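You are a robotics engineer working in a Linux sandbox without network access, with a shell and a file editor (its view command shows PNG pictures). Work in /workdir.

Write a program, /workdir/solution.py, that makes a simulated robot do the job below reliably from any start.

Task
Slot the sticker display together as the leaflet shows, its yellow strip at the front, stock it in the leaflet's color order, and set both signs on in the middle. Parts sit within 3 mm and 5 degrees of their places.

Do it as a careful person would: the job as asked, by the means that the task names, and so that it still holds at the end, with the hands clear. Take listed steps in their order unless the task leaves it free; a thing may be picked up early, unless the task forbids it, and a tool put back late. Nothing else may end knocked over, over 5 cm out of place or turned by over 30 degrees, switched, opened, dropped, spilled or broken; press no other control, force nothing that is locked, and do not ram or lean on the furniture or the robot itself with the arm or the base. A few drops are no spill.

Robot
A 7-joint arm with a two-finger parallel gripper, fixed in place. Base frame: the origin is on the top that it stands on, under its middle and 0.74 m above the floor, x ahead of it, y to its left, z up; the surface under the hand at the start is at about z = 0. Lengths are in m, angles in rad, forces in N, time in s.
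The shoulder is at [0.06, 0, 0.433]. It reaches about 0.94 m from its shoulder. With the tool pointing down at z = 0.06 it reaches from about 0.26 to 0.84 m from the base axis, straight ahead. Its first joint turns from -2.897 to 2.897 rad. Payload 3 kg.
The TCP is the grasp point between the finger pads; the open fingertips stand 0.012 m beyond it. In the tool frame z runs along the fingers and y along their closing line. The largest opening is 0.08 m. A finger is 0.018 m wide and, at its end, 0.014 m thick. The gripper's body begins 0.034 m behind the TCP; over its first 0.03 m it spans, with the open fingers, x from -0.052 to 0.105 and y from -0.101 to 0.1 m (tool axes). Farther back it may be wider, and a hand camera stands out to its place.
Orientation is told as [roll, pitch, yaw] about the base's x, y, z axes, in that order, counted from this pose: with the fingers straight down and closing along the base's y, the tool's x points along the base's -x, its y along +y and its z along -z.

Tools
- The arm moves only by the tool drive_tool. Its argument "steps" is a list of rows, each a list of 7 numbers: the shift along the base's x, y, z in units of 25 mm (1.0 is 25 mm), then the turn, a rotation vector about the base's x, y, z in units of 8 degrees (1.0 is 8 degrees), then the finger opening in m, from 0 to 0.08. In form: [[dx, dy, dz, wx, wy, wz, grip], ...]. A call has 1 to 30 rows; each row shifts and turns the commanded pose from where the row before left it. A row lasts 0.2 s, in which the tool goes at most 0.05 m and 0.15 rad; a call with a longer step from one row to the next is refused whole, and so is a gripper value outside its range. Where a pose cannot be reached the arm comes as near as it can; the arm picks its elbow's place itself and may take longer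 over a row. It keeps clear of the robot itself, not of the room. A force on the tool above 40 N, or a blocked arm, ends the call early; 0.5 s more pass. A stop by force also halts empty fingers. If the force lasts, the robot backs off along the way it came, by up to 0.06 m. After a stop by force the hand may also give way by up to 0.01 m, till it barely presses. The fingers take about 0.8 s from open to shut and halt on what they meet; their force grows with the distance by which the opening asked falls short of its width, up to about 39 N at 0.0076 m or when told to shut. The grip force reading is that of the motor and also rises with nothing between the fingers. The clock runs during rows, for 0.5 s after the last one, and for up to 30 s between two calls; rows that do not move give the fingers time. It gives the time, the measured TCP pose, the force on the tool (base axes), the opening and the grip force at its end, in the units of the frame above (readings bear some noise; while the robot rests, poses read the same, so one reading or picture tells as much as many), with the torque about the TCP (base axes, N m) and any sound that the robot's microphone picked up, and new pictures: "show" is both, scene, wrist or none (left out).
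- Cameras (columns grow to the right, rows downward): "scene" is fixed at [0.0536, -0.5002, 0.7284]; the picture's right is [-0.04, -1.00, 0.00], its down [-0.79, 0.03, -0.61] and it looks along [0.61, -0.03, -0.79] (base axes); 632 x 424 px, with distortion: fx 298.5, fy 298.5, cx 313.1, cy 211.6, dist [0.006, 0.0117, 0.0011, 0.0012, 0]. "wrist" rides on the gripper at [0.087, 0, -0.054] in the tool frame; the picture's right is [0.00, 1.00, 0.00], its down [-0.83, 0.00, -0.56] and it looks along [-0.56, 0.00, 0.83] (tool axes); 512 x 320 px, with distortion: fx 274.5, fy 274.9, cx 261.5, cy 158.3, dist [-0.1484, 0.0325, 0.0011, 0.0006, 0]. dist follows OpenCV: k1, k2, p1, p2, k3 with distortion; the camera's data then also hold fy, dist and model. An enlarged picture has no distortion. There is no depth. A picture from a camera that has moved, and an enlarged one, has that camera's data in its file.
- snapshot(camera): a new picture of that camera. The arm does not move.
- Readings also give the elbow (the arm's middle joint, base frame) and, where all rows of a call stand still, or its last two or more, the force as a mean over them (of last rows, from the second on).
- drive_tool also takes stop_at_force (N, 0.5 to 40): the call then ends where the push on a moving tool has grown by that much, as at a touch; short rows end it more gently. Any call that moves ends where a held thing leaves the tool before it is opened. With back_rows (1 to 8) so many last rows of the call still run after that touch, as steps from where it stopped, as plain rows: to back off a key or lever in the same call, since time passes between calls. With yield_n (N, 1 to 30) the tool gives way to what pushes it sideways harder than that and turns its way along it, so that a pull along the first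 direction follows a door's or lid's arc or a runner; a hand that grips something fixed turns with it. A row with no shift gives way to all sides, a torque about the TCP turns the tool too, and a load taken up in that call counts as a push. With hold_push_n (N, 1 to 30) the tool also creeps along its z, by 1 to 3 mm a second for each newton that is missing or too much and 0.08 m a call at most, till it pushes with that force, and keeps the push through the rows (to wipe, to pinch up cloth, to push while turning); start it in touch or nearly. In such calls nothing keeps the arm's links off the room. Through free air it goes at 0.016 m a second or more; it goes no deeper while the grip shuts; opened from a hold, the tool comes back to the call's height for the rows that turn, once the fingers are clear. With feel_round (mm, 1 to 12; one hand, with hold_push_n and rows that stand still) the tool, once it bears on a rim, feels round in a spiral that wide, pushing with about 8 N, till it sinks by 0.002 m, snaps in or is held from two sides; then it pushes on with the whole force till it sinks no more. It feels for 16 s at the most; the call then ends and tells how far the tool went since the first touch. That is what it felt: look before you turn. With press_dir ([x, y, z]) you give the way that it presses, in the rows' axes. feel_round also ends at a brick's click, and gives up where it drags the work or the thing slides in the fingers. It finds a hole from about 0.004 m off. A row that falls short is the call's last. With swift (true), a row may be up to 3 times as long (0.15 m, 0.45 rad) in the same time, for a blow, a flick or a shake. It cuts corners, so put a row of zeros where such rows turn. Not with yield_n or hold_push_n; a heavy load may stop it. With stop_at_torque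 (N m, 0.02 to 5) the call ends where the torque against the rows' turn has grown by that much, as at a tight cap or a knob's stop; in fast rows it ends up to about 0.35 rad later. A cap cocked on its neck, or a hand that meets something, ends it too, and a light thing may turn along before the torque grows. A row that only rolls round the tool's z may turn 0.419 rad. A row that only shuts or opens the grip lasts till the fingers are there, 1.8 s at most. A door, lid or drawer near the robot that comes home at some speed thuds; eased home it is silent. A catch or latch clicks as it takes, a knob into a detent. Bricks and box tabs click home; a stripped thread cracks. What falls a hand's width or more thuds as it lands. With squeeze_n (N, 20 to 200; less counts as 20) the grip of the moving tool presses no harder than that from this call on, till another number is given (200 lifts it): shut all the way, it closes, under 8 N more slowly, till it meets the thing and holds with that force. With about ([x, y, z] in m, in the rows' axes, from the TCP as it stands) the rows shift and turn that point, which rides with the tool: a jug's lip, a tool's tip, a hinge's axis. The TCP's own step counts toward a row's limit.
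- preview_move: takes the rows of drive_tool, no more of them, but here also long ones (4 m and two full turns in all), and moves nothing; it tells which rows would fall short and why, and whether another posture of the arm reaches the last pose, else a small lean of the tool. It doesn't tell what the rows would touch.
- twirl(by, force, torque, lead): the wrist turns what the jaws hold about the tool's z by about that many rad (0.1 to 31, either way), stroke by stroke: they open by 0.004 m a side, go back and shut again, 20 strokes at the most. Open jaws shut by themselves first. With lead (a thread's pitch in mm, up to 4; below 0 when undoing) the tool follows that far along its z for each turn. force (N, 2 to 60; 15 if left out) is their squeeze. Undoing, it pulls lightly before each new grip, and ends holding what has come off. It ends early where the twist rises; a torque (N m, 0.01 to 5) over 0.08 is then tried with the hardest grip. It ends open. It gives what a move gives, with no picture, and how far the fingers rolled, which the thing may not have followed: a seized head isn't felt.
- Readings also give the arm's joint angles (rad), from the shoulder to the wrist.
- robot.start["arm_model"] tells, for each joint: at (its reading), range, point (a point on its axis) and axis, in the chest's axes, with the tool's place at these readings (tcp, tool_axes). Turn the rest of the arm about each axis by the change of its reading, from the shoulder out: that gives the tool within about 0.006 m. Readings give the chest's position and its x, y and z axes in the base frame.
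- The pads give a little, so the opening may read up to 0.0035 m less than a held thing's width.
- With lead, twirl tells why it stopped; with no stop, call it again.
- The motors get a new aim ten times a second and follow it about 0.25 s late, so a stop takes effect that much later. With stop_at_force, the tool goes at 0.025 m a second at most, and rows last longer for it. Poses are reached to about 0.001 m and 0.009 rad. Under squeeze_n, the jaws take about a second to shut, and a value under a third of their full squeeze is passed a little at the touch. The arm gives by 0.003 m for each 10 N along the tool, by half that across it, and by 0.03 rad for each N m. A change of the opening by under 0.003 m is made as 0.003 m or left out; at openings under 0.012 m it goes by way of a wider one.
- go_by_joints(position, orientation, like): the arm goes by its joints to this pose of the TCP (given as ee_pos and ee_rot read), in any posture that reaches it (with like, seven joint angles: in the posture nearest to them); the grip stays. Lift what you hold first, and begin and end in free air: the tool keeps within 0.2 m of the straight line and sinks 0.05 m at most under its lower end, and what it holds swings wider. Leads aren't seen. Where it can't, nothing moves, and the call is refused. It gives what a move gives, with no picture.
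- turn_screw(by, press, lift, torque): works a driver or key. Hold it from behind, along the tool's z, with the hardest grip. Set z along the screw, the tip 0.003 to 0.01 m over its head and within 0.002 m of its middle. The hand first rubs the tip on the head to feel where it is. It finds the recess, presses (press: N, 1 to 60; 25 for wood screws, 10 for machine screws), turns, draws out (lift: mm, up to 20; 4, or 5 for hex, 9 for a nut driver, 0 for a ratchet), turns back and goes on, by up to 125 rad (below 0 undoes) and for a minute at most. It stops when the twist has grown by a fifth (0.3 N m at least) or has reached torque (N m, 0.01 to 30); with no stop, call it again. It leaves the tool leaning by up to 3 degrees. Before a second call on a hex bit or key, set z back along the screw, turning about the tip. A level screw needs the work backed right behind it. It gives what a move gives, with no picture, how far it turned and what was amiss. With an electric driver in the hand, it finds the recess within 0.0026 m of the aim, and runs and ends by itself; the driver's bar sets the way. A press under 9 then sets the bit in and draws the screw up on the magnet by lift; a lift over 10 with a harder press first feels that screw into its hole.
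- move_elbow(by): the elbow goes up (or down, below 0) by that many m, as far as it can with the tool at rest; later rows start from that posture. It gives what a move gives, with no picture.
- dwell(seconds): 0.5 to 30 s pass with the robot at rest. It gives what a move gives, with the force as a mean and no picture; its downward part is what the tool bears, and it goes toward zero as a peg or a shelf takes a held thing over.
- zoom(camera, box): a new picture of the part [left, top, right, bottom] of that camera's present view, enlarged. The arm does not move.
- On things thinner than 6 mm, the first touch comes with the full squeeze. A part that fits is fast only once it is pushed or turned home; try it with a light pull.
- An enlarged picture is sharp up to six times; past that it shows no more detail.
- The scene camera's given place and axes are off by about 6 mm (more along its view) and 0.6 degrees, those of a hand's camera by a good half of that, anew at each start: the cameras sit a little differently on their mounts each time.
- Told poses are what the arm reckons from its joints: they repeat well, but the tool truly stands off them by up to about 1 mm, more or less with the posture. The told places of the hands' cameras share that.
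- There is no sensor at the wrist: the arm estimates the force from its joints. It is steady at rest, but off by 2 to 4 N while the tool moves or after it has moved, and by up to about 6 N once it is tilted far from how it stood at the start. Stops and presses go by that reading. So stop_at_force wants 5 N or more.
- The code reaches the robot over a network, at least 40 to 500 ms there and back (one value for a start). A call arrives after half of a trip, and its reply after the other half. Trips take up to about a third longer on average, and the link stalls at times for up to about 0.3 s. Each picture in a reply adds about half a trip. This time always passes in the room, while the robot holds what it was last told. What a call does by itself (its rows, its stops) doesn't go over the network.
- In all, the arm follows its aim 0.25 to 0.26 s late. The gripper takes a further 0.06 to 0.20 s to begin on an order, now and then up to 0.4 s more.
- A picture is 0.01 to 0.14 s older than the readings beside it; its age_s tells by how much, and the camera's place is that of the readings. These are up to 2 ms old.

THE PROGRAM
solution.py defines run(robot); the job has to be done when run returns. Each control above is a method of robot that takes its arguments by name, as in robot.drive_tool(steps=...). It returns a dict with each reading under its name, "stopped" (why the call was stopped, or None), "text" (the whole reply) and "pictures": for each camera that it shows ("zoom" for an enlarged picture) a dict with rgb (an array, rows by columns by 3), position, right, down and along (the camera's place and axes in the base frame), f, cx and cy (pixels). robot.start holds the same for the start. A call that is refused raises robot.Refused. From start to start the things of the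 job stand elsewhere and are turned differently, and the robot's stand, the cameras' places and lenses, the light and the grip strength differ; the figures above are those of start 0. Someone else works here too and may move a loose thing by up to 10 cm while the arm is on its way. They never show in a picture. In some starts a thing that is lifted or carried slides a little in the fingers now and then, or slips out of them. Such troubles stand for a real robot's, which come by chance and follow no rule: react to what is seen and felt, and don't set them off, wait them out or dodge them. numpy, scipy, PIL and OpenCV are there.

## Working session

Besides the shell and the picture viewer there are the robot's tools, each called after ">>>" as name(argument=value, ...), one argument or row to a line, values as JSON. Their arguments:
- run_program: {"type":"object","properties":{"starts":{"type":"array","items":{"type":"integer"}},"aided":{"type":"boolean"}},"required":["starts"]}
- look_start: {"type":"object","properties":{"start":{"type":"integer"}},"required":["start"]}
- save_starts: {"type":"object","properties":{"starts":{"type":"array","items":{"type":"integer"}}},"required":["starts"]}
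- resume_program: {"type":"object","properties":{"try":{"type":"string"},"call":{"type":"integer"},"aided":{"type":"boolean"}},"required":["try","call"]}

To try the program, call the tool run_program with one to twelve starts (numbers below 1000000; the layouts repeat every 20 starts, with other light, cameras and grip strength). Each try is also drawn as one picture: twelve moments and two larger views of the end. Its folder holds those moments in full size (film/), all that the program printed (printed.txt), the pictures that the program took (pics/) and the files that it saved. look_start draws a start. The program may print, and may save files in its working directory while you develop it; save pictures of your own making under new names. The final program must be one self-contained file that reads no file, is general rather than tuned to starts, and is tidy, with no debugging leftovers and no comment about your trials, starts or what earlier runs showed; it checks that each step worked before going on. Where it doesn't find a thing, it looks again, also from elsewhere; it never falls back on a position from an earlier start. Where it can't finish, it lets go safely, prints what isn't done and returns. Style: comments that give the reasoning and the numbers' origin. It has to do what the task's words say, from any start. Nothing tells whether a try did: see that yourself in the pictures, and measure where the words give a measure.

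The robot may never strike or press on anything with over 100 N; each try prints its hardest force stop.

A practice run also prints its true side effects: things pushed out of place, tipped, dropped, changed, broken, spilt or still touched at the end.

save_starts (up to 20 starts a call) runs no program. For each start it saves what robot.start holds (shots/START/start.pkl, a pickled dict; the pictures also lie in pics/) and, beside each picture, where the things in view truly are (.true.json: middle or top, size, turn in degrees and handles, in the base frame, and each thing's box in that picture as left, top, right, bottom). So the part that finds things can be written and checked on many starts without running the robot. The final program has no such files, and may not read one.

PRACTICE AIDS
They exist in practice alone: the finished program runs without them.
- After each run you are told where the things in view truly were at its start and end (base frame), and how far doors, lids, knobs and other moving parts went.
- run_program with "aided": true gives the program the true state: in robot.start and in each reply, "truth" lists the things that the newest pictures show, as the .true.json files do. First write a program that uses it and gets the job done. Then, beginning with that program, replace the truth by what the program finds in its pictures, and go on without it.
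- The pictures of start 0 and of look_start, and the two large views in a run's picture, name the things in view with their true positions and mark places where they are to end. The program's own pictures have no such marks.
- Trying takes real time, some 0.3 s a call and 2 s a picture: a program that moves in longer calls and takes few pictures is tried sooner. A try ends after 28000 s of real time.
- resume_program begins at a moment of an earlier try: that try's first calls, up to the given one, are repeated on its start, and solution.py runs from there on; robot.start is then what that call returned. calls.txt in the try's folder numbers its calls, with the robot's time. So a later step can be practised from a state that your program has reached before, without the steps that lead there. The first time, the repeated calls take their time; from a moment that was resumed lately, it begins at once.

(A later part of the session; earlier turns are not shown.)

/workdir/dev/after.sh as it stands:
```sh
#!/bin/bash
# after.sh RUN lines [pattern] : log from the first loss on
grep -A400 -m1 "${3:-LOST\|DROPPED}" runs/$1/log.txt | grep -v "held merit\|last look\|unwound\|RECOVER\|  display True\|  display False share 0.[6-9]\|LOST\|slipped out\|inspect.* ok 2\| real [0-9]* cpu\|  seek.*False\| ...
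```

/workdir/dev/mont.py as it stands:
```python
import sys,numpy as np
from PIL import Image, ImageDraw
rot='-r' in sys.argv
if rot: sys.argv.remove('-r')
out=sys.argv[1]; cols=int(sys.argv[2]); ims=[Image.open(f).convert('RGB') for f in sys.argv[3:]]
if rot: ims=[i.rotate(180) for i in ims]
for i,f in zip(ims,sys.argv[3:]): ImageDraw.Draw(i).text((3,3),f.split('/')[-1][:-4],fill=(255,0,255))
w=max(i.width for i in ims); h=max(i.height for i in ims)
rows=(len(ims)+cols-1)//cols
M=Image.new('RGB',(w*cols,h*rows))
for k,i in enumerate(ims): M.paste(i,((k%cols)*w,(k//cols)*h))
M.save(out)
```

```bash
cd /workdir; cat src/20_kit.py; sed -n 1,225p src/40_arm.py
```

```text
# ----------------------------------------------------------------------------
# The kit. All sizes (mm) were measured in enlarged pictures of its parts.
# A part's frame sits under its middle, x along it, z up. The display's frame sits on the
# middle of the base's top, x to the right and y to the back as seen from the yellow strip.
# ----------------------------------------------------------------------------

# Brown is sought before orange, as it passes for orange more easily than the other way round.
BOX_COLOURS = ("red", "brown", "orange", "yellow", "green", "teal", "blue", "purple", "pink")
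MAT_HEIGHT = 9
BASE_HEIGHT = 18
SIDE_X = 74.55                                # the two slots
SLOT_DEPTH = 8
PEG_Y = (-2.5, 22.0)                          # low step, high step
PEG_HEIGHT = 9
RAIL_Y = (-36.75, -12.25, 12.25, 36.75)       # the sides' notches; the last takes the back panel
RISE = 24                                     # from one tier to the next
BOX_PITCH = 47


def base_shape():
    shape = Shape("wood", 9.0).block((-100, -68, -BASE_HEIGHT), (100, 68, 0))
    for x in (-SIDE_X, SIDE_X):
        shape.mark(oblong((x, 0, 0), 7.3, 101.1), EZ, "", -1)
    shape.mark(oblong((0, -59.55, 0.4), 150.1, 10.9), EZ, "", -1)
    return shape.mark(oblong((0, -59.55, 0.4), 146.9, 7.8), EZ, "yellow", 1)


def step_shape(height, holes_only=False):
    ends = (-70.75, -11.85, 0), (70.75, 11.85, height)
    shape = Shape("wood").solid(corners_of(*ends)) if holes_only else Shape("wood").block(*ends)
    for x in (-45, 45):
        shape.mark(circle((x, 0, 0), 3.5), -EZ, "", -1).mark(circle((x, 0, height), 3.5), EZ, "", -1)
    return shape


def side_shape():
    upper = []
    for tier, x in enumerate(RAIL_Y):
        top, floor = 30 + RISE * tier, 19 + RISE * tier if tier < 3 else 79
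        upper += [(x - 8, top)] if tier else [(-50, top - 3), (-47, top)]
        upper += [(x - 4.4, top), (x - 2.9, top - 1.5), (x - 2.9, floor), (x + 2.9, floor), (x + 2.9, top - 1.5)]
    upper += [(x + 4.4, top), (46, top), (50, top - 4)]
    return Shape("mint").plate([(-50, 2), (-48, 0), (48, 0), (50, 2)], upper, 6)


def rail_shape(height):
    half = [(69.6, 0), (71.1, 1.5), (71.1, height / 2), (77.9, height / 2), (77.9, 1.5), (79.4, 0),
            (86.5, 0), (89.5, 3)]
    upper = [(-89.5, height - 3), (-86.5, height), (86.5, height), (89.5, height - 3)]
    return Shape("white").plate([(-x, z) for x, z in half[::-1]] + half, upper, 5)


def holder_shape(length):
    """The two bars between which a side or a rail stands on the mat."""
    shape = Shape("wood").solid(corners_of((-length / 2, 3.4, 0), (length / 2, 10, 10)))
    return shape.solid(corners_of((-length / 2, -10, 0), (length / 2, -3.4, 10)))


def box_shape(colour):
    shape = Shape(colour).block((-23, -8.5, 0), (23, 8.5, 64))
    for normal in (EY, -EY):
        # The white ring lies nearer the top, so it tells which end is up.
        shape.mark(circle(8.5 * normal + 41 * EZ, 17.5, EX, EZ), normal, "white", 1)
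        shape.mark(circle(8.5 * normal + 41 * EZ, 11.5, EX, EZ), normal, "")
        shape.mark(oblong(8.5 * normal + 12 * EZ, 38, 8, EX, EZ), normal, "")
    return shape


def sign_shape(colour, leg, width, height, picture):
    """A board 3 mm thick on a forked foot."""
    shape = Shape(colour, width / 36).block((-width / 2, -1.5, leg + 3), (width / 2, 1.5, height))
    shape.prism([(-4.1, 0), (-2.9, 0), (-2.9, leg), (2.9, leg), (2.9, 0), (4.1, 0), (4.1, leg + 3), (-4.1, leg + 3)],
                -15, 15, 0)
    for y0, y1, z0 in ((-4.1, -2.9, 0), (2.9, 4.1, 0), (-2.9, 2.9, leg)):
        shape.solid(corners_of((-15, y0, z0), (15, y1, leg + 3)))
    for normal in (EY, -EY):
        shape.mark(oblong(1.5 * normal + picture[0] * EZ, *picture[1:], EX, EZ), normal, "")
    return shape


PLAN_MIDDLE = np.array([151, 0, 44.7])    # the leaflet's view from above: where it is, and its scale
PLAN_SCALE = 0.45


def leaflet_shape():
    """An A3 sheet, with twelve drawings in three rows; it is read from its -y side."""
    shape = Shape("white", 36.0).block((-210, 0, 0), (210, 3, 297))
    for x, z in itertools.product((-151, -50, 50, 151), (45, 131, 217)):
        shape.mark(oblong((x, 0, z), 70, 54, EX, EZ), -EY, "")
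    shape.mark(oblong(PLAN_MIDDLE, 200 * PLAN_SCALE, 136 * PLAN_SCALE, EX, EZ), -EY, "wood", -1)
    return shape.mark(oblong(PLAN_MIDDLE, 179 * PLAN_SCALE, 84 * PLAN_SCALE, EX, EZ), -EY, "")


def mat_shape():
    return Shape("mat", 100.0).block((-380, -180, -1), (380, 180, 0))


def table_shape():
    """The wood round the mat, in the mat's frame."""
    shape = Shape("wood", 1e5)
    for side in (-1, 1):
        shape.solid(corners_of((side * 378, -2000, -2), (side * 2000, 2000, -1)))
        shape.solid(corners_of((-2000, side * 178, -2), (2000, side * 2000, -1)))
    return shape


def pedestal_shape():
    """The robot's own slab and column, in the base frame."""
    shape = Shape("black", 25.0).solid(corners_of((-215, -135, 0), (150, 225, 103)))
    return shape.solid(corners_of((-110, -90, 103), (130, 90, 300)))


# ----------------------------------------------------------------------------
# The arm
# ----------------------------------------------------------------------------

DOWN = np.diag([-1.0, 1.0, -1.0])     # the tool's axes where ee_rot reads zero
ROW_SHIFT, ROW_TURN = 0.025, 8 * DEG  # the units of a row of drive_tool
TIP = 0.012                           # the fingertips stand this far beyond the TCP
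OPEN = 0.08


class Trouble(Exception):
    """A step did not work; the message says what was seen or felt."""


@functools.lru_cache
def hand_blocks(gap):
    """The hand as blocks (low and high corner, tool frame), measured in side views of it."""
    inner = gap / 2 / MM
    finger = [((-9, inner, -6), (9, inner + 14.5, 12)),         # pad and tip
              ((-10, inner + 6, -11), (10, inner + 18.5, -6)),  # the slant above it
              ((-10, inner + 8, -16), (10, inner + 22.5, -11)),
              ((-11, inner + 8, -34), (11, inner + 26.5, -16))]
    blocks = finger + [((x0, -y1, z0), (x1, -y0, z1)) for (x0, y0, z0), (x1, y1, z1) in finger]
    blocks += [((-24, -102, -60), (24, 102, -34)),              # body
               ((-33, -104, -130), (33, 104, -60)),
               ((-53, -17, -86), (-26, 17, -44)),               # housing behind it
               ((69, -14, -91), (106, 14, -54)),                # camera
               ((30, -7, -106), (80, 7, -70)),                  # its stalk
               ((-60, -60, -280), (60, 60, -105))]              # wrist
    return np.array(blocks, float) * MM


def distances_to_wrist(points, tool):
    """The forearm ends in a knob of 0.055 m radius, 0.207 m behind the TCP and 0.122 m off the tool's axis.
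    Which way it stands off depends on the elbow, which the arm places itself, so all ways count."""
    offsets = points - tool[:3, 3] + 0.207 * tool[:3, 2]
    along = offsets @ tool[:3, 2]
    aside = np.sqrt(np.maximum((offsets ** 2).sum(1) - along ** 2, 0.122 ** 2))
    return np.hypot(aside - 0.122, along) - 0.055


def lowest(tools, blocks):
    """The height of each block's lowest corner, for one tool pose or many."""
    up = tools[..., None, 2, :3]
    return tools[..., None, 2, 3] + np.minimum(up * blocks[:, 0], up * blocks[:, 1]).sum(-1)


@functools.cache
def fingers_shape(gap):
    """The fingers (gap in mm) and the body as the hand camera sees them: they hide things, and the
    rim of each black pad is a landmark on the tool."""
    shape = Shape("white", 1000.0)
    for low, high in hand_blocks(gap * MM)[:9] / MM:
        shape.solid(corners_of(low - [1, 0.4, 0], high + [0, 0.4, 0]))
    shape.edge_step = 0.2
    for out in (EY, -EY):
        corner = 9 * EX + (gap / 2 + 9.4) * out + 9.4 * EZ
        shape.edge(corner - EZ, corner - 14 * EZ, EX, EX, bright=out)
        shape.edge(corner - out, corner - 9 * out, EX, EX, bright=EZ)
    return shape


def lean_of(T):
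    return np.arccos(np.clip(-T[..., 2, 2], -1, 1))


def yaw_of(T):
    """What is left of a tool pose without its lean: a turn about the vertical."""
    return np.arctan2(-T[..., 1, 0] - T[..., 0, 1], T[..., 1, 1] - T[..., 0, 0])


def tool_pose(position, lean=(0, 0, 0), yaw=0.0):
    return frame(position, Rotation.from_rotvec(lean).as_matrix() @ turn(EZ, yaw)[:3, :3] @ DOWN)


class Kinematics:
    """The chain that robot.start describes. It only sorts out poses that the arm can't take."""

    def __init__(self, start):
        model, chest = start["arm_model"], np.array(start["chest position"])
        self.at = np.array(model["at"])
        self.low, self.high = np.array(model["range"]).T
        self.middle = (self.low + self.high) / 2
        self.points = np.array(model["point"]) + chest
        self.axes = unit(model["axis"])
        self.tool = frame(model["tcp"] + chest, Rotation.from_matrix(np.transpose(model["tool_axes"])).as_matrix())
        self.shoulder = self.points[1]
        wrist = apply(inverse(self.tool), self.points[5])
        self.wrist_back, self.wrist_aside = -wrist[2], np.linalg.norm(wrist[:2])
        folded = self.at + (np.arange(7) == 3) * (self.high[3] - 0.1 - self.at[3])
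        self.nearest = np.linalg.norm(self.forward(folded[None])[1][0, 5] - self.shoulder)

    def forward(self, joints):
        """Tool poses, and each joint's point and axis, for rows of joint angles."""
        R, t = np.tile(np.eye(3), (len(joints), 1, 1)), np.zeros((len(joints), 3))
        points, axes = [], []
        for i, (point, axis) in enumerate(zip(self.points, self.axes)):
            points.append(R @ point + t)
            axes.append(R @ axis)
            R = R @ Rotation.from_rotvec(np.outer(joints[:, i] - self.at[i], axis)).as_matrix()
            t = points[-1] - R @ point
        tools = np.tile(np.eye(4), (len(joints), 1, 1))
        tools[:, :3, :3], tools[:, :3, 3] = R @ self.tool[:3, :3], R @ self.tool[:3, 3] + t
        return tools, np.stack(points, 1), np.stack(axes, 1)

    def wrist_turn(self, T):
        """The last joint's angle for this pose, roughly; it has no wrap inside its range."""
        angle = np.arctan2(T[..., 1, 3] - self.shoulder[1], T[..., 0, 3] - self.shoulder[0]) - yaw_of(T)
        return self.middle[6] + (angle - self.middle[6] + np.pi) % (2 * np.pi) - np.pi

    def solve(self, poses, spare=0.06):
        """Joint angles with the elbow up, and whether each pose is reached, spare rad off the stops."""
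        poses = np.array(poses)
        joints = np.array([[heading(T[:3, 3] - self.shoulder), 0.5, 0, 1.9, 0, 0.7, self.wrist_turn(T)]
                           for T in poses])
        low, high = self.low + spare, self.high - spare
        low[3] = 0.5    # the arm is straight at 0.47: beyond that the elbow would snap through
        for k in range(40):
            tools, points, axes = self.forward(joints)
            spin = Rotation.from_matrix(poses[:, :3, :3] @ tools[:, :3, :3].transpose(0, 2, 1)).as_rotvec()
            error = np.c_[poses[:, :3, 3] - tools[:, :3, 3], 0.2 * spin]
            reached = np.linalg.norm(error, axis=1) < 0.001
            if reached.all():
                break
            J = np.concatenate([np.cross(axes, tools[:, None, :3, 3] - points), 0.2 * axes], 2)
            ease = np.where((joints <= low) | (joints >= high), 0.2, 1.0) * [1, 1, 0.3, 1, 0.6, 1, 1]
            J = J * ease[:, :, None]
            damped = J.transpose(0, 2, 1) @ J + (2e-3 if k < 8 else 5e-5) * np.eye(6)
            step = ease * (J @ np.linalg.solve(damped, error[:, :, None]))[:, :, 0]
            step *= np.minimum(1, 0.4 / np.maximum(abs(step).max(1, keepdims=True), 1e-9))
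            joints = np.clip(joints + step, low, high)
        return joints, reached

    def eased(self, T, most=45 * DEG):
        """Near its own base the arm can't fold enough for an upright hand: this leans it outward as far as needed."""
        out = unit((T[:3, 3] - self.shoulder) * [1, 1, 0])
        for lean in np.arange(0, np.clip(most, 0.01, 45 * DEG), 1.5 * DEG):
            axes = turn(np.cross(EZ, out), lean)[:3, :3] @ T[:3, :3]
            along = axes[:, 2]
            wrist = T[:3, 3] - self.wrist_back * along - self.wrist_aside * unit(out - (out @ along) * along)
            if np.linalg.norm(wrist - self.shoulder) > self.nearest:
                break
        return frame(T[:3, 3], axes)

    def swing(self, A, B, step=0.03):
        """Poses on the way from A to B, turning the way that keeps the last joint in its range."""
        ends = [np.r_[T[:3, 3], unit(np.cross(-EZ, T[:3, 2])) * lean_of(T), self.wrist_turn(T)] for T in (A, B)]
        change = ends[1] - ends[0]
        count = 1 + int(max(np.linalg.norm(change[:3]), 0.25 * np.linalg.norm(change[3:])) / step)
        return [tool_pose(e[:3], e[3:6], heading(e[:3] - self.shoulder) - e[6])
                for e in np.linspace(*ends, count + 1)[1:]]


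class Arm:
    """Moves in the base frame, on top of drive_tool's relative rows."""

    def __init__(self, robot):
        self.robot = robot
        self.chain = Kinematics(robot.start)
        self.grip = OPEN
        self.offset = np.zeros(3)     # from the readings to where the pictures put the hand
        self.read(robot.start)
        # Rows add to the commanded pose, which no reading tells. The hand stands up to 0.5 mm off it, anew
        # after each move, so rows reckoned from the readings would add that error to the next one.
        self.aim = self.told

    def read(self, reading):
        self.reading = reading
        self.told = frame(reading["ee_pos"], Rotation.from_euler("xyz", reading["ee_rot"]).as_matrix() @ DOWN)
        self.pose = shift(*self.offset) @ self.told

    @property
    def gap(self):
        return self.reading["finger_gap"]

    @property
    def commanded(self):
        return shift(*self.offset) @ self.aim

    def drive(self, ends, **options):
        """One call, with a row for each of these poses (as the readings would tell them)."""
        legs = list(itertools.pairwise([self.aim, *ends]))
        rows = [[*(B - A)[:3, 3] / ROW_SHIFT, *untwist(B @ inverse(A))[3:] / ROW_TURN, self.grip] for A, B in legs]
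        self.read(self.robot.drive_tool(steps=np.array(rows).tolist(), **options))
        stopped = self.reading["stopped"]
        if not stopped:
            self.aim = ends[-1]
        elif "row's line" in stopped:
            spots = [between(A, B, share) for A, B in legs for share in np.linspace(0, 1, 6)]
            self.aim = min(spots, key=lambda T: np.linalg.norm((T - self.told)[:3, 3]))
        else:
            self.aim = self.told
        return stopped

    def follow(self, path, pace=0.045, spin=0.14, **options):
        """Goes through these poses at so many m and rad a row, at most. Returns why it stopped, or None."""
        ends, feeling = [self.aim], "stop_at_force" in options
        path = shift(*-self.offset) @ np.array(path)
        for T, following in itertools.zip_longest(path, path[1:]):
            last = ends[-1]
            need = (np.array(apart(last, T)) / [pace, spin]).max()
            # In free air, a corner gets a row's end but a gentle bend needn't.
            if feeling or following is None or need > 0.5 or (
                    need > 0.02 and unit((T - last)[:3, 3]) @ unit((following - T)[:3, 3]) < 0.95):
                ends += [between(last, T, share) for share in np.linspace(0, 1, 2 + int(need))[1:]]
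        for first in range(1, len(ends), 30):
            if self.drive(ends[first:first + 30], **options):
                return self.reading["stopped"]
        if not feeling:     # the readings slowly correct the aim; twice their scatter off, they overrule it
            off = (np.array(apart(self.aim, self.told)) / [0.0008, 0.007]).max()
            self.aim = between(self.aim, self.told, max(0.2, 1 - 1 / max(off, 1)))
        return None

    def set_grip(self, opening, **options):
        self.grip = float(np.clip(opening, 0, OPEN))
        self.drive([self.aim], **options)

    def unwind(self):
        """Takes the plainest posture for the present pose: the elbow straight over the line to the hand."""
        with contextlib.suppress(self.robot.Refused):
            self.read(self.robot.go_by_joints(position=self.reading["ee_pos"], orientation=self.reading["ee_rot"],
                                              like=[0, 0, 0, 2.0, 0, 0.8, 0]))
            self.aim = self.told
```

```bash
cd /workdir; for s in 328 330; do echo == $s; bash dev/after.sh 049_start$s 45; done
```

```text
== 328
[104  279s]   DROPPED ON PURPOSE small sign from 41 mm
[108  289s]   seek small sign True (653.7 86.1 25.1) 
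[115  311s]   STUDIED small sign True [1.29, 1.28, 1.29] at (222 83 -3) up [ 0. -0.  1.] 
[122  322s]   took right side (22 0 76) w 6 open 20 gap 6.1 lean 0 price 3.09 r 0.38  TRUE-est (0 1 -1) 0/0 yaw 1
[125  334s]   lower h=1.4
[128  338s]   inspect right side ok 1 merit 1.69 0.6 mm 0.1 deg (-0.0 -0.4 0.1)  TRUE-est (-0 1 0) 0/0 yaw 0
[135  352s]   took front rail (-12 0 24) w 5 open 12 gap 4.2 lean 0 price 4.06 r 0.55  TRUE-est (0 1 -1) 0/0 yaw 0
[138  361s]   lower h=0.2
[141  365s]   inspect front rail ok 1 merit 1.77 0.5 mm 0.2 deg (0.3 -0.3 0.2)  TRUE-est (1 1 -1) 0/0 yaw 0
[148  376s]   took middle rail (-12 0 24) w 5 open 12 gap 4.2 lean 0 price 4.08 r 0.50  TRUE-est (0 1 -1) 0/0 yaw 0
[151  386s]   lower h=0.6
[154  390s]   inspect middle rail ok 1 merit 1.71 0.5 mm 0.2 deg (0.4 -0.1 0.2)  TRUE-est (1 1 -1) 0/0 yaw 0
[161  401s]   took rear rail (12 0 24) w 5 open 12 gap 4.2 lean 0 price 3.79 r 0.61  TRUE-est (0 1 -1) 0/0 yaw 0
[164  410s]   lower h=0.3
[167  414s]   inspect rear rail ok 1 merit 1.60 0.4 mm 0.2 deg (0.3 0.1 0.2)  TRUE-est (1 0 -1) 0/0 yaw 0
[174  424s]   took back panel (12 0 42) w 5 open 24 gap 4.4 lean 0 price 3.04 r 0.44  TRUE-est (1 1 -1) 0/0 yaw 0
[177  436s]   lower h=0.7
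[180  439s]   inspect back panel ok 1 merit 1.56 2.1 mm 3.2 deg (-0.6 -2.9 1.3)  TRUE-est (1 3 -2) 0/3 yaw 0
[187  455s]   took small sign (0 0 35) w 3 open 12 gap 2.5 lean 0 price 4.96 r 0.66 
[191  470s]   lower h=-0.5
[193  474s]   parked at (178 18 -18) up [0. 0. 1.]
[200  488s]   took small sign (0 0 31) w 36 open 54 gap 35.5 lean 0 price 3.21 r 0.67 
[203  496s]   lower h=-0.2
[206  500s]   inspect small sign ok 1 merit 1.64 0.4 mm 0.3 deg (-0.1 -0.1 -0.3) 
[213  525s]   STUDIED header sign True [1.59, 1.59, 1.59] at (240 141 26) up [ 0. -0.  1.] 
[221  543s]   took header sign (0 0 76) w 3 open 24 gap 2.7 lean 0 price 3.03 r 0.64 
[224  548s]   DROPPED ON PURPOSE header sign from 90 mm
[237  588s]   STUDIED header sign False [0.39, 0.6] False 
[244  617s]   STUDIED header sign True [0.32, 1.11] at (145 59 11) up [0.16 0.37 0.92] 
[254  645s] TROUBLE in move : the arm fell 9 mm and 1 degrees short (None)
[254  645s]    goal (591.7 16.6 96.6) text time_s: 644.6 ee_pos: [0.59, 0.0199, 0.1053] ee_rot: [-0.401, -0.337, 1.004] contact_force: [-9.6, 3.5, 22.
[260  654s] TROUBLE in close_in : it is not where it was seen
[269  682s]   STUDIED header sign True [0.36, 0.63, 1.49] at (150 65 27) up [-0.15  0.47 -0.87] 
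[276  700s] TROUBLE in take : the fingers closed to 11 mm
[285  726s]   STUDIED header sign False [0.53, 0.3, 0.46] False 
[296  770s]   STUDIED header sign False [0.42, 0.49] False 
[303  798s]   STUDIED header sign False [0.43, 0.29] False 
[326  868s]   STUDIED header sign False [0.55, 0.56] False 
[333  896s]   STUDIED header sign True [0.47, 1.54] at (150 80 21) up [-0.   -0.01 -1.  ] 
[342  924s]   took header sign (16 0 11) w 8 open 26 gap 8.0 lean 0 price 3.65 r 0.59 
[346  937s]   lower h=-0.3
[348  940s]   parked at (208 38 62) up [-0. -0. -1.]
[348  940s] TROUBLE in advance : it cannot be gripped squarely
[357  968s]   STUDIED header sign True [0.48, 1.49, 0.99] at (209 38 21) up [ 0.  0. -1.] 
[365  989s]   took header sign (4 -0 11) w 8 open 26 gap 8.0 lean 0 price 3.10 r 0.68 
== 330
[188  455s]   DROPPED ON PURPOSE header sign from 30 mm
[201  493s]   STUDIED header sign True [1.49, 1.48] at (240 116 23) up [-0. -0.  1.] 
[209  512s]   took header sign (0 0 76) w 3 open 24 gap 3.2 lean 0 price 3.04 r 0.65 
[212  519s]   lower h=-0.9
[214  521s]   parked at (243 83 -18) up [0. 0. 1.]
[221  535s]   took small sign (0 0 35) w 36 open 47 gap 35.2 lean 0 price 3.63 r 0.51 
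[223  538s] SOUND heard: thud
[224  541s]   DROPPED ON PURPOSE small sign from 130 mm
[228  545s]   seek small sign True (548.4 -73.7 41.1) 
[235  567s]   STUDIED small sign True [1.03, 1.45, 1.22] at (37 44 14) up [-0.01  0.02  1.  ] 
[235  567s]   plan small sign cpu 1.0 None
[235  567s] TROUBLE in approach : there is no way to grip the small sign
[249  616s]   STUDIED small sign True [1.11, 1.45, 0.87] at (37 44 14) up [-0.01  0.02  1.  ] 
[249  616s]   plan small sign cpu 1.0 None
[249  616s] TROUBLE in approach : there is no way to grip the small sign
[263  664s]   STUDIED small sign True [1.21, 1.42, 0.9] at (38 44 14) up [-0.01  0.02  1.  ] 
[263  664s]   plan small sign cpu 1.0 None
[263  664s] TROUBLE in approach : there is no way to grip the small sign
[277  713s]   STUDIED small sign True [0.91, 1.39, 0.99] at (37 44 15) up [-0.01  0.02  1.  ] 
[277  713s]   plan small sign cpu 1.0 None
[277  713s] TROUBLE in approach : there is no way to grip the small sign
[291  761s]   STUDIED small sign True [1.39, 1.42, 1.2] at (37 44 15) up [0. 0. 1.] 
[291  761s]   plan small sign cpu 1.1 None
[291  761s] TROUBLE in approach : there is no way to grip the small sign
[305  810s]   STUDIED small sign True [1.4, 1.42, 0.92] at (37 44 15) up [ 0. -0.  1.] 
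[305  810s]   plan small sign cpu 1.0 None
[305  810s] TROUBLE in approach : there is no way to grip the small sign
[319  859s]   STUDIED small sign True [1.4, 1.38, 0.91] at (37 44 15) up [-0.  0.  1.] 
[319  859s]   plan small sign cpu 1.0 None
[319  859s] TROUBLE in approach : there is no way to grip the small sign
[333  907s]   STUDIED small sign True [1.13, 1.41, 0.95] at (37 44 14) up [0.   0.02 1.  ] 
[333  907s]   plan small sign cpu 0.9 None
[333  907s] TROUBLE in approach : there is no way to grip the small sign
[343  928s]   took header sign (0 0 76) w 3 open 24 gap 2.4 lean 0 price 3.01 r 0.67 
[346  938s]   lower h=0.7
[349  941s]   inspect header sign ok 1 merit 1.58 0.6 mm 0.3 deg (0.3 0.2 0.1) 
[349  941s] REVIEW
[353  948s]   inspect back panel BAD 2 merit 1.02 0.6 mm 0.1 deg (0.1 -0.5 0.3)  TRUE-est (-1 2 -0) 0/0 yaw -0
[356  955s]   inspect back panel BAD 2 merit 1.07 0.5 mm 0.1 deg (0.1 -0.5 -0.0)  TRUE-est (-0 1 0) 0/0 yaw -0
[358  960s]   inspect back panel ok 3 merit 1.14 0.5 mm 0.4 deg (-0.2 0.6 0.2)  TRUE-est (-0 1 -0) 0/0 yaw -0
[368  993s]   STUDIED small sign True [1.38, 1.48, 0.87] at (37 43 12) up [-0.01  0.02  1.  ] 
[368  993s]   plan small sign cpu 1.0 None
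[368  993s] TROUBLE in approach : there is no way to grip the small sign
[382 1041s]   STUDIED small sign True [1.08, 1.42, 0.8] at (37 44 14) up [-0.01  0.02  1.  ] 
[382 1041s]   plan small sign cpu 1.0 None
```

```bash
cd /workdir; for s in 331 337; do echo == $s; bash dev/after.sh 049_start$s 36; done; ls runs/049_start330 | head -30; cat dev/off.py | head -120
```

```text
== 331
[157  318s]   DROPPED ON PURPOSE header sign from 54 mm
[161  324s]   seek header sign True (537.1 -39.7 49.2) 
[168  344s]   STUDIED header sign True [1.61, 1.6, 1.58] at (3 129 23) up [-0.  0.  1.] 
[168  344s]   plan header sign cpu 0.5 None
[168  344s]   plan small sign cpu 1.4 None
[168  344s] TROUBLE in approach : there is no way to grip the small sign
[179  377s]   STUDIED small sign True [1.41, 1.4, 1.41] at (80 140 2) up [ 0. -0.  1.] 
[179  377s]   plan header sign cpu 0.4 None
[179  377s]   plan small sign cpu 1.4 None
[179  377s] TROUBLE in approach : there is no way to grip the small sign
[190  412s]   STUDIED small sign True [1.45, 1.44, 1.45] at (80 140 2) up [-0.  0.  1.] 
[190  412s]   plan header sign cpu 0.4 None
[190  412s]   plan small sign cpu 1.4 None
[190  412s] TROUBLE in approach : there is no way to grip the small sign
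[199  442s]   STUDIED small sign True [1.39, 1.4, 1.39] at (80 140 2) up [ 0. -0.  1.] 
[199  442s]   plan header sign cpu 0.5 None
[199  442s]   plan small sign cpu 1.4 None
[199  442s] TROUBLE in approach : there is no way to grip the small sign
[208  472s]   STUDIED small sign True [1.47, 1.44, 1.46] at (80 140 2) up [-0.  0.  1.] 
[208  472s]   plan header sign cpu 0.4 None
[208  472s]   plan small sign cpu 1.3 None
[208  472s] TROUBLE in approach : there is no way to grip the small sign
[217  502s]   STUDIED small sign True [1.44, 1.46, 1.44] at (80 140 2) up [-0.  0.  1.] 
[217  502s]   plan header sign cpu 0.4 None
[217  502s]   plan small sign cpu 1.3 None
[217  502s] TROUBLE in approach : there is no way to grip the small sign
[226  532s]   STUDIED small sign True [1.42, 1.46, 1.42] at (80 140 2) up [ 0. -0.  1.] 
[226  532s]   plan header sign cpu 0.4 None
[226  532s]   plan small sign cpu 1.3 None
[226  532s] TROUBLE in approach : there is no way to grip the small sign
[235  562s]   STUDIED small sign True [1.42, 1.45, 1.45] at (80 140 2) up [ 0. -0.  1.] 
[235  562s]   plan header sign cpu 0.4 None
[235  562s]   plan small sign cpu 1.3 None
[235  562s] TROUBLE in approach : there is no way to grip the small sign
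[246  597s]   STUDIED small sign True [1.43, 1.43, 1.43] at (80 140 2) up [-0.  0.  1.] 
[246  597s]   plan header sign cpu 0.4 None
== 337
[ 99  286s]   DROPPED ON PURPOSE small sign from 125 mm
[110  314s]   STUDIED small sign True [1.38, 1.0] at (-110 -37 -3) up [ 0. -0.  1.] 
[117  327s]   took left side (22 0 76) w 6 open 18 gap 6.1 lean 0 price 3.13 r 0.42  TRUE-est (-1 -2 -0) 0/0 yaw -0
[120  338s]   lower h=5.8
[121  343s]   lower h=1.2
[134  381s]   STUDIED right side True [1.59, 1.6, 1.08] at (-110 137 34) up [-0. -0.  1.]  TRUE-est (-1 -1 -0) 0/0 yaw 0
[141  395s]   took right side (22 0 76) w 6 open 19 gap 6.1 lean 0 price 3.11 r 0.37  TRUE-est (-1 -1 -0) 0/0 yaw -1
[144  407s]   lower h=5.9
[145  410s]   lower h=6.0
[146  415s]   lower h=1.7
[161  463s]   STUDIED front rail True [1.61, 1.61, 1.61] at (-250 -119 -6) up [-0.  0.  1.]  TRUE-est (-1 -1 -0) 0/0 yaw -0
[169  485s]   took front rail (12 0 24) w 5 open 12 gap 4.3 lean 0 price 4.11 r 0.52  TRUE-est (-0 -1 -0) 0/0 yaw 0
[172  497s]   lower h=0.1
[175  501s]   inspect front rail ok 1 merit 1.68 0.9 mm 0.4 deg (0.0 0.9 0.2)  TRUE-est (-0 -1 -0) 0/0 yaw -0
[181  520s]   STUDIED middle rail True [1.68, 1.68] at (-250 -10 -7) up [ 0. -0.  1.]  TRUE-est (-1 -0 -0) 0/0 yaw -0
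[189  538s]   took middle rail (12 0 24) w 5 open 12 gap 4.3 lean 0 price 4.10 r 0.42  TRUE-est (-0 -0 -0) 0/0 yaw -0
[192  548s]   lower h=0.5
[195  553s]   inspect middle rail ok 1 merit 1.49 0.5 mm 0.2 deg (-0.4 -0.2 0.2)  TRUE-est (-0 -1 -0) 0/0 yaw -0
[202  578s]   STUDIED rear rail True [1.7, 1.7] at (-249 -64 -7) up [0. 0. 1.]  TRUE-est (-1 -1 -0) 0/0 yaw -0
[210  599s]   took rear rail (-12 0 24) w 5 open 12 gap 4.3 lean 0 price 3.78 r 0.47  TRUE-est (-0 -1 -0) 0/0 yaw 0
[213  610s]   lower h=0.8
[216  613s]   inspect rear rail ok 1 merit 1.80 0.9 mm 0.2 deg (-0.8 -0.2 0.2)  TRUE-est (1 -0 -1) 0/0 yaw -0
[223  624s]   took back panel (12 0 42) w 5 open 24 gap 4.5 lean 0 price 3.04 r 0.37  TRUE-est (-0 -1 -0) 0/0 yaw -0
[226  637s]   lower h=0.8
[229  641s]   inspect back panel ok 1 merit 1.65 0.4 mm 0.1 deg (-0.1 -0.3 0.3)  TRUE-est (-0 -0 -0) 0/0 yaw 0
[236  653s]   took small sign (0 0 35) w 36 open 47 gap 35.4 lean 20 price 4.33 r 0.51 
[239  664s]   lower h=0.0
[242  668s]   inspect small sign ok 1 merit 1.41 0.9 mm 0.3 deg (0.9 0.9 -0.4) 
[244  673s]   seek yellow box True (759.8 -281.0 32.2)  TRUE-est (-10 1 9) 0/0 yaw 6
[249  682s]   took header sign (0 0 76) w 3 open 24 gap 3.0 lean 0 price 3.03 r 0.69 
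[251  688s] SOUND heard: thud
[252  689s]   DROPPED ON PURPOSE header sign from 146 mm
[263  718s]   STUDIED header sign True [0.47, 1.65] at (8 113 -4) up [-0.02  1.    0.05] 
[269  736s] TROUBLE in take : the fingers closed to 1 mm
[281  778s]   STUDIED header sign True [0.81, 1.25, 1.57] at (-3 106 -2) up [ 0.14  0.98 -0.13] 
[281  778s]   plan header sign cpu 0.8 None
calls.txt
film
film.png
joints.txt
log.txt
pics
printed.txt
solution.py
start.pkl
state027.pkl
state044.pkl
state058.pkl
state083.pkl
state106.pkl
state119.pkl
state132.pkl
state157.pkl
state170.pkl
state190.pkl
state214.pkl
state226.pkl
state237.pkl
state251.pkl
state265.pkl
state279.pkl
state293.pkl
state307.pkl
state321.pkl
state335.pkl
state358.pkl
# offline helpers: load solution + a saved view as a Job
import sys, os, pickle, glob, time
sys.path.insert(0,'/workdir/dev')
exec(''.join(open(f).read() for f in sorted(glob.glob('/workdir/src/*.py'))))
from util import save
class FakeRobot:
    def __init__(s,start): s.start=start
_h=open('/workdir/dev/hooks.py').read(); exec(_h[_h.index('def _restore'):_h.index('def _dump')])
def load_view(run,n=None,kind='view'):
    d0=glob.glob(f'/workdir/runs/{run}')[0]
    f=sorted(glob.glob(d0+'/view*.pkl'))[-1] if n is None else f'{d0}/{kind}{n:03d}.pkl'
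    d=pickle.load(open(f,'rb'))
    st=d0+'/start.pkl'
    job=Job(FakeRobot(pickle.load(open(st if os.path.exists(st) else f"/workdir/shots/{int(d0.split('start')[-1])%20}/start.pkl",'rb'))))
    _restore(job,d); H=d['hand']
    job.arm.read(dict(job.arm.reading,finger_gap=d['gap'])); job.arm.pose=job.arm.aim=H; job.truth=d['truth']
    if 'rgb' not in d: return job,None
    T=d['told']
    view=View(dict(rgb=d['rgb'],position=T[:3,3],right=T[:3,0],down=T[:3,1],along=T[:3,2],f=d['f'],cx=d['centre'][0],cy=d['centre'][1]),job.camera if kind=='view' else Camera(),Thing('hand',fingers_shape(round(d['gap']/MM*2)/2),H))
    return job,view
def draw(view,things,scale=2):
    im=np.clip(view.rgb,0,255).astype(np.uint8); im=cv2.resize(im,None,fx=scale,fy=scale,interpolation=cv2.INTER_CUBIC)
    for t in things:
        P,sl,off=edge_offsets(view,t,[o for o in things if o is not t],2)
        for q,o in zip((view.project(P)+.5)*scale-.5,off): cv2.circle(im,tuple(int(x) for x in np.round(q)),0,(0,255,0) if abs(o)<0.8 else (255,0,255),-1)
    return np.ascontiguousarray(im[::-1,::-1])
def dry_run(job,verbose=True,only=None):
    for w in job.sequence if only is None else [job.by[only]]:
        for k in range(12):
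            if w.placed: break
            t=time.time(); c=job.next_carry(w)
            if not c:
                print('   FAIL',w.name,'r %.2f'%np.linalg.norm(w.middle[:2]),f3(apply(inverse(job.base.pose),w.middle),d=0),'t %.1f'%(time.time()-t)); w.pose=job.places(w)[0]; w.placed=True; break
            part,last,goal=c.part,c.stop.kind=='home',c.stop.pose
            l=lean_of(c.grasp.over(part.pose))/DEG
            if verbose or not last or c.price>4.5 or time.time()-t>2: print('  ',w.name,'|',part.name if part is not w else '','' if last else c.stop.kind.upper()+f3(apply(inverse(job.base.pose),goal[:3,3]),d=0)+str(goal[2,:3].round(1)),f3(c.grasp.tool[:3,3],d=0),'w %.0f'%(c.grasp.width*1000),'lean %.0f %.0f'%(l,lean_of(goal@c.grasp.tool)/DEG),'roll %.0f'%(c.grasp.roll/DEG),'price %.2f open %.0f t %.1f'%(c.price-3,c.opening*1000,time.time()-t))
            if not part.carrier and not part.holder:
                cells=np.argwhere(np.isfinite(job.bare.votes)); job.bare.votes[tuple(cells[np.linalg.norm(job.bare.points(cells)-part.middle*[1,1,0],axis=1)<0.045].T)]=1
            part.pose=goal; part.placed=last; part.shut_in=False
        else: print('   LOOP',w.name)
def f3(v,k=1000,d=1): return "("+" ".join(f"{x*k:.{d}f}" for x in np.ravel(v))+")"
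def six(T):
    s=untwist(T); return f3(s[:3])+f3(s[3:],1/DEG)
if __name__=='__main__':
    # off.py run scale cols n n n : overlays with the poses known at the next saved view
    run,scale,cols=sys.argv[1],int(sys.argv[2]),int(sys.argv[3]); ims=[]
    for n in sys.argv[4:]:
        job,view=load_view(run,int(n)); ims.append(draw(view,job.things(),scale) if scale>1 else np.ascontiguousarray(view.rgb.astype(np.uint8)[::-1,::-1]))
        cv2.putText(ims[-1],n,(4,14),0,0.5,(255,0,255),1)
    save('a',ims,cols)
```

```bash
cd /workdir; ls runs/049_start330/film; cat dev/ends.py; python3 dev/mont.py v/a.png 2 runs/049_start328/film/$(ls runs/049_start328/film | tail -1) runs/049_start330/film/$(ls runs/049_start330/film | tail -1) runs/049_start331/film/$(ls runs/049_start331/film | tail -1) runs/049_start337/film/$(ls runs/049_start337/film | tail -1); python3 -c "
from PIL import Image; print(Image.open('/workdir/v/a.png').size)"
```

```text
00_0s.png
01_44s.png
02_108s.png
03_158s.png
04_233s.png
05_328s.png
06_466s.png
07_643s.png
08_907s.png
09_1067s.png
10_1253s.png
11_1438s.png
# ends.py RUNPREFIX : montage of the last wrist views of the review
import sys,glob,json,cv2,numpy as np
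sys.path.insert(0,'/workdir/dev'); from util import save
ims=[]
for d in sorted(glob.glob(f'/workdir/runs/{sys.argv[1]}*')):
    f=sorted(glob.glob(d+'/pics/*zoom.png'))[-1]; im=cv2.imread(f)[::-1,::-1,::-1]
    im=np.ascontiguousarray(cv2.resize(im[30:290,96:416],None,fx=1,fy=1)); cv2.putText(im,d.split('start')[-1],(4,14),0,0.5,(255,0,255),1); ims.append(im)
save('a',ims,4)
(1280, 800)
```

View /workdir/v/a.png

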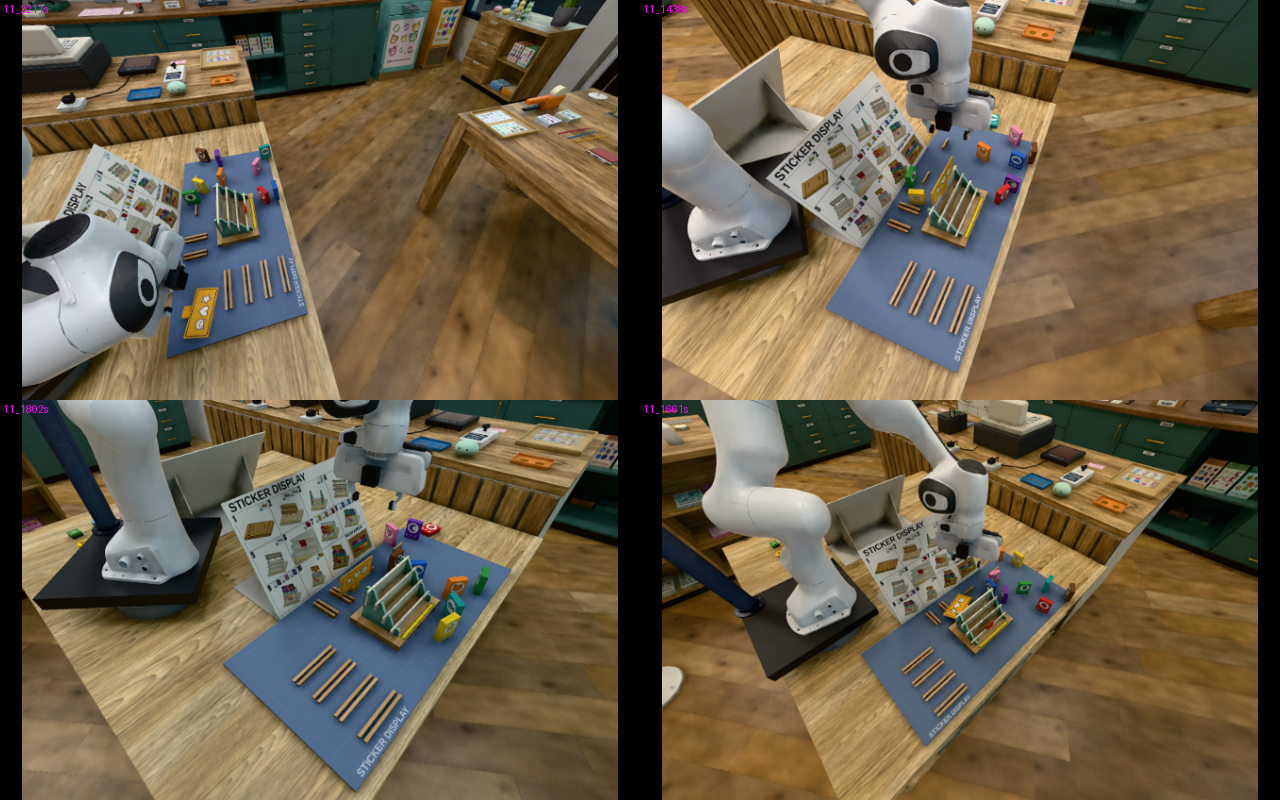

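```bash
cd /workdir; for s in 320 322 334; do echo == $s; bash dev/after.sh 049_start$s 22; done; grep -n "DROPPED" -B3 -A25 dev/hooks.py | sed -n 1,70p
```

```text
== 320
[108  257s]   DROPPED ON PURPOSE front rail from 78 mm
[112  265s]   seek front rail True (573.5 -221.4 11.6)  TRUE-est (-0 -1 6) 131/90 yaw -0
[121  297s]   STUDIED front rail True [1.26, 1.34, 1.59] at (-51 -78 -8) up [ 0.    0.76 -0.65]  TRUE-est (-1 1 -1) 131/131 yaw -0
[127  310s] TROUBLE in take : the fingers closed to 5 mm
[140  359s]   STUDIED front rail True [1.41, 0.34, 1.4] at (-49 -78 -6) up [0. 0. 1.]  TRUE-est (-1 1 -0) 180/0 yaw -0
[140  359s]   plan front rail cpu 2.9 front rail
[142  369s]   plan front rail cpu 3.0 front rail
[147  380s]   took front rail (-72 0 23) w 5 open 17 gap 4.8 lean 45 price 7.32 r 0.59  TRUE-est (-1 1 -0) 180/0 yaw -0
[150  392s]   lower h=0.4
[152  396s]   parked at (-342 68 -17) up [0. 0. 1.]
[159  408s]   took front rail (12 0 24) w 5 open 22 gap 4.1 lean 0 price 3.36 r 0.41  TRUE-est (-1 1 -0) 180/0 yaw -0
[162  419s]   lower h=11.2
[163  421s]   lower h=11.3
[164  423s]   lower h=11.2
[165  426s]   lower h=11.2
[166  428s]   lower h=11.0
[167  431s]   lower h=11.1
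[168  434s]   lower h=11.1
[169  436s]   lower h=11.2
[170  439s]   lower h=11.1
[173  445s]   lower h=11.2
[174  447s]   lower h=11.3
== 322
[ 95  199s]   DROPPED ON PURPOSE front rail from 78 mm
[106  225s]   STUDIED front rail True [1.01, 1.66] at (-51 -91 -7) up [ 0.    0.66 -0.75]  TRUE-est (-1 1 -0) 139/139 yaw 0
[113  237s] TROUBLE in take : the fingers closed to 5 mm
[126  282s]   STUDIED front rail True [1.65, 0.76, 1.65] at (-51 -90 -6) up [-0.  0.  1.]  TRUE-est (-1 1 0) 180/0 yaw 0
[126  282s]   plan front rail cpu 3.9 front rail
[129  297s]   plan front rail cpu 3.6 front rail
[134  307s]   took front rail (52 0 23) w 5 open 18 gap 4.0 lean 10 price 4.71 r 0.55  TRUE-est (-1 1 0) 180/0 yaw 0
[137  315s]   lower h=0.1
[139  318s]   parked at (-107 92 -17) up [0. 0. 1.]
[146  326s]   took front rail (32 0 24) w 5 open 20 gap 4.0 lean 0 price 3.68 r 0.41  TRUE-est (-1 0 0) 180/0 yaw 0
[149  333s]   lower h=10.5
[150  335s]   lower h=10.6
[151  337s]   lower h=10.6
[152  340s]   lower h=10.9
[153  342s]   lower h=10.6
[154  344s]   lower h=10.6
[155  346s]   lower h=10.7
[156  348s]   lower h=10.8
[157  350s]   lower h=10.8
[160  355s]   lower h=11.0
[161  358s]   lower h=11.0
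[162  360s]   lower h=10.9
== 334
[133  295s]   DROPPED ON PURPOSE front rail from 79 mm
[137  299s]   seek front rail True (392.1 -310.9 11.5)  TRUE-est (-2 2 8) 143/90 yaw -1
[144  321s]   STUDIED front rail True [0.93, 0.87, 1.63] at (-110 -75 -7) up [-0.   -0.62 -0.78]  TRUE-est (1 -0 -0) 143/141 yaw -0
[152  340s] TROUBLE in take : the fingers closed to 5 mm
[163  376s]   STUDIED front rail True [1.45, 0.46, 1.42] at (-110 -75 -6) up [-0.  0.  1.]  TRUE-est (1 -0 -0) 180/0 yaw -0
[163  376s]   plan front rail cpu 4.7 front rail
[166  392s]   plan front rail cpu 4.9 front rail
[171  404s]   took front rail (-32 0 23) w 5 open 16 gap 4.2 lean 10 price 4.72 r 0.47  TRUE-est (2 -0 -0) 180/0 yaw -0
[175  417s]   lower h=0.6
[177  420s]   parked at (-124 -64 -18) up [0. 0. 1.]
[184  430s]   took front rail (-32 0 24) w 5 open 15 gap 4.2 lean 0 price 4.28 r 0.51  TRUE-est (1 1 0) 180/0 yaw 0
[188  442s]   lower h=11.0
[189  444s]   lower h=10.9
[190  446s]   lower h=10.8
[191  448s]   lower h=11.0
[192  450s]   lower h=10.8
[193  453s]   lower h=10.9
[194  454s]   lower h=10.8
[195  456s]   lower h=11.0
[196  458s]   lower h=10.7
[199  463s]   lower h=11.3
[200  466s]   lower h=11.1
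140-        _S['dropped'] += list({key, self.held.name}); path = self.route(goal); rng = np.random.default_rng(_S['n'])
141-        k = int(len(path) * rng.uniform(*_CFG.get('where', (0.15, 0.7)))); self.arm.follow(path[:k + 1], pace=0.03); g = self.arm.grip
142-        self.arm.grip = self.arm.gap + 0.004; self.arm.follow(path[k + 1:k + 3] or path[-1:], pace=0.03); self.arm.set_grip(g)
143:        log('  DROPPED ON PURPOSE', self.held.name, 'from %.0f mm' % ((self.underside(self.arm.pose) - self.level) * 1000)); self.check_hold()
144-    _travel(self, goal)
145-Job.travel = _dropping
146-_see_to = Job.see_to
147-Job.see_to = lambda self, part: None if _CFG.get('skip', '-') in part.name else _see_to(self, part)
148-_run = run
149-def run(robot):
150-    start = robot.start
151-    if 'arm_model' not in start or start['time_s'] > 1:
152-        def _when(folder, n): return float([l for l in open(f'{folder}/calls.txt') if l.split()[0] == str(n)][0].split()[1])
153-        folder, n = min(_CFG['resume'], key=lambda r: abs(_when(*r) - start['time_s'])); _S['n'] = n; _S['n0'] = n
154-        log('RESUMED', folder, n, start.get('time_s'), start.get('joint angles'))
155-        start = _pickle.load(open(f'{folder}/start.pkl', 'rb'))
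156-        f = f'{folder}/state{n:03d}.pkl'
157-        d = _pickle.load(open(f if _os.path.exists(f) else f'{folder}/view{n:03d}.pkl', 'rb'))
158-        def prepare(job):
159-            _S['started'] = 1; _restore(job, d); job.arm.read(robot.start if 'ee_pos' in robot.start else dict(start, **d['reading'])); job.arm.aim = job.arm.told
160-            if _CFG.get('exp'): exec(open(_CFG['exp']).read(), dict(globals(), job=job)); raise _Stop('exp')
161-        Job.prepare = prepare
162-    _pickle.dump(start, open('start.pkl', 'wb')); log('CFG', _os.getcwd(), _CFG.get('drops'))
163-    try: _run(_Robot(robot, start))
164-    except _Stop as e: log('STOP', e)
165-    except Exception: log(_tb.format_exc()); raise
166-    log('END real %.0f' % (_time.time() - _S['t0']))
```

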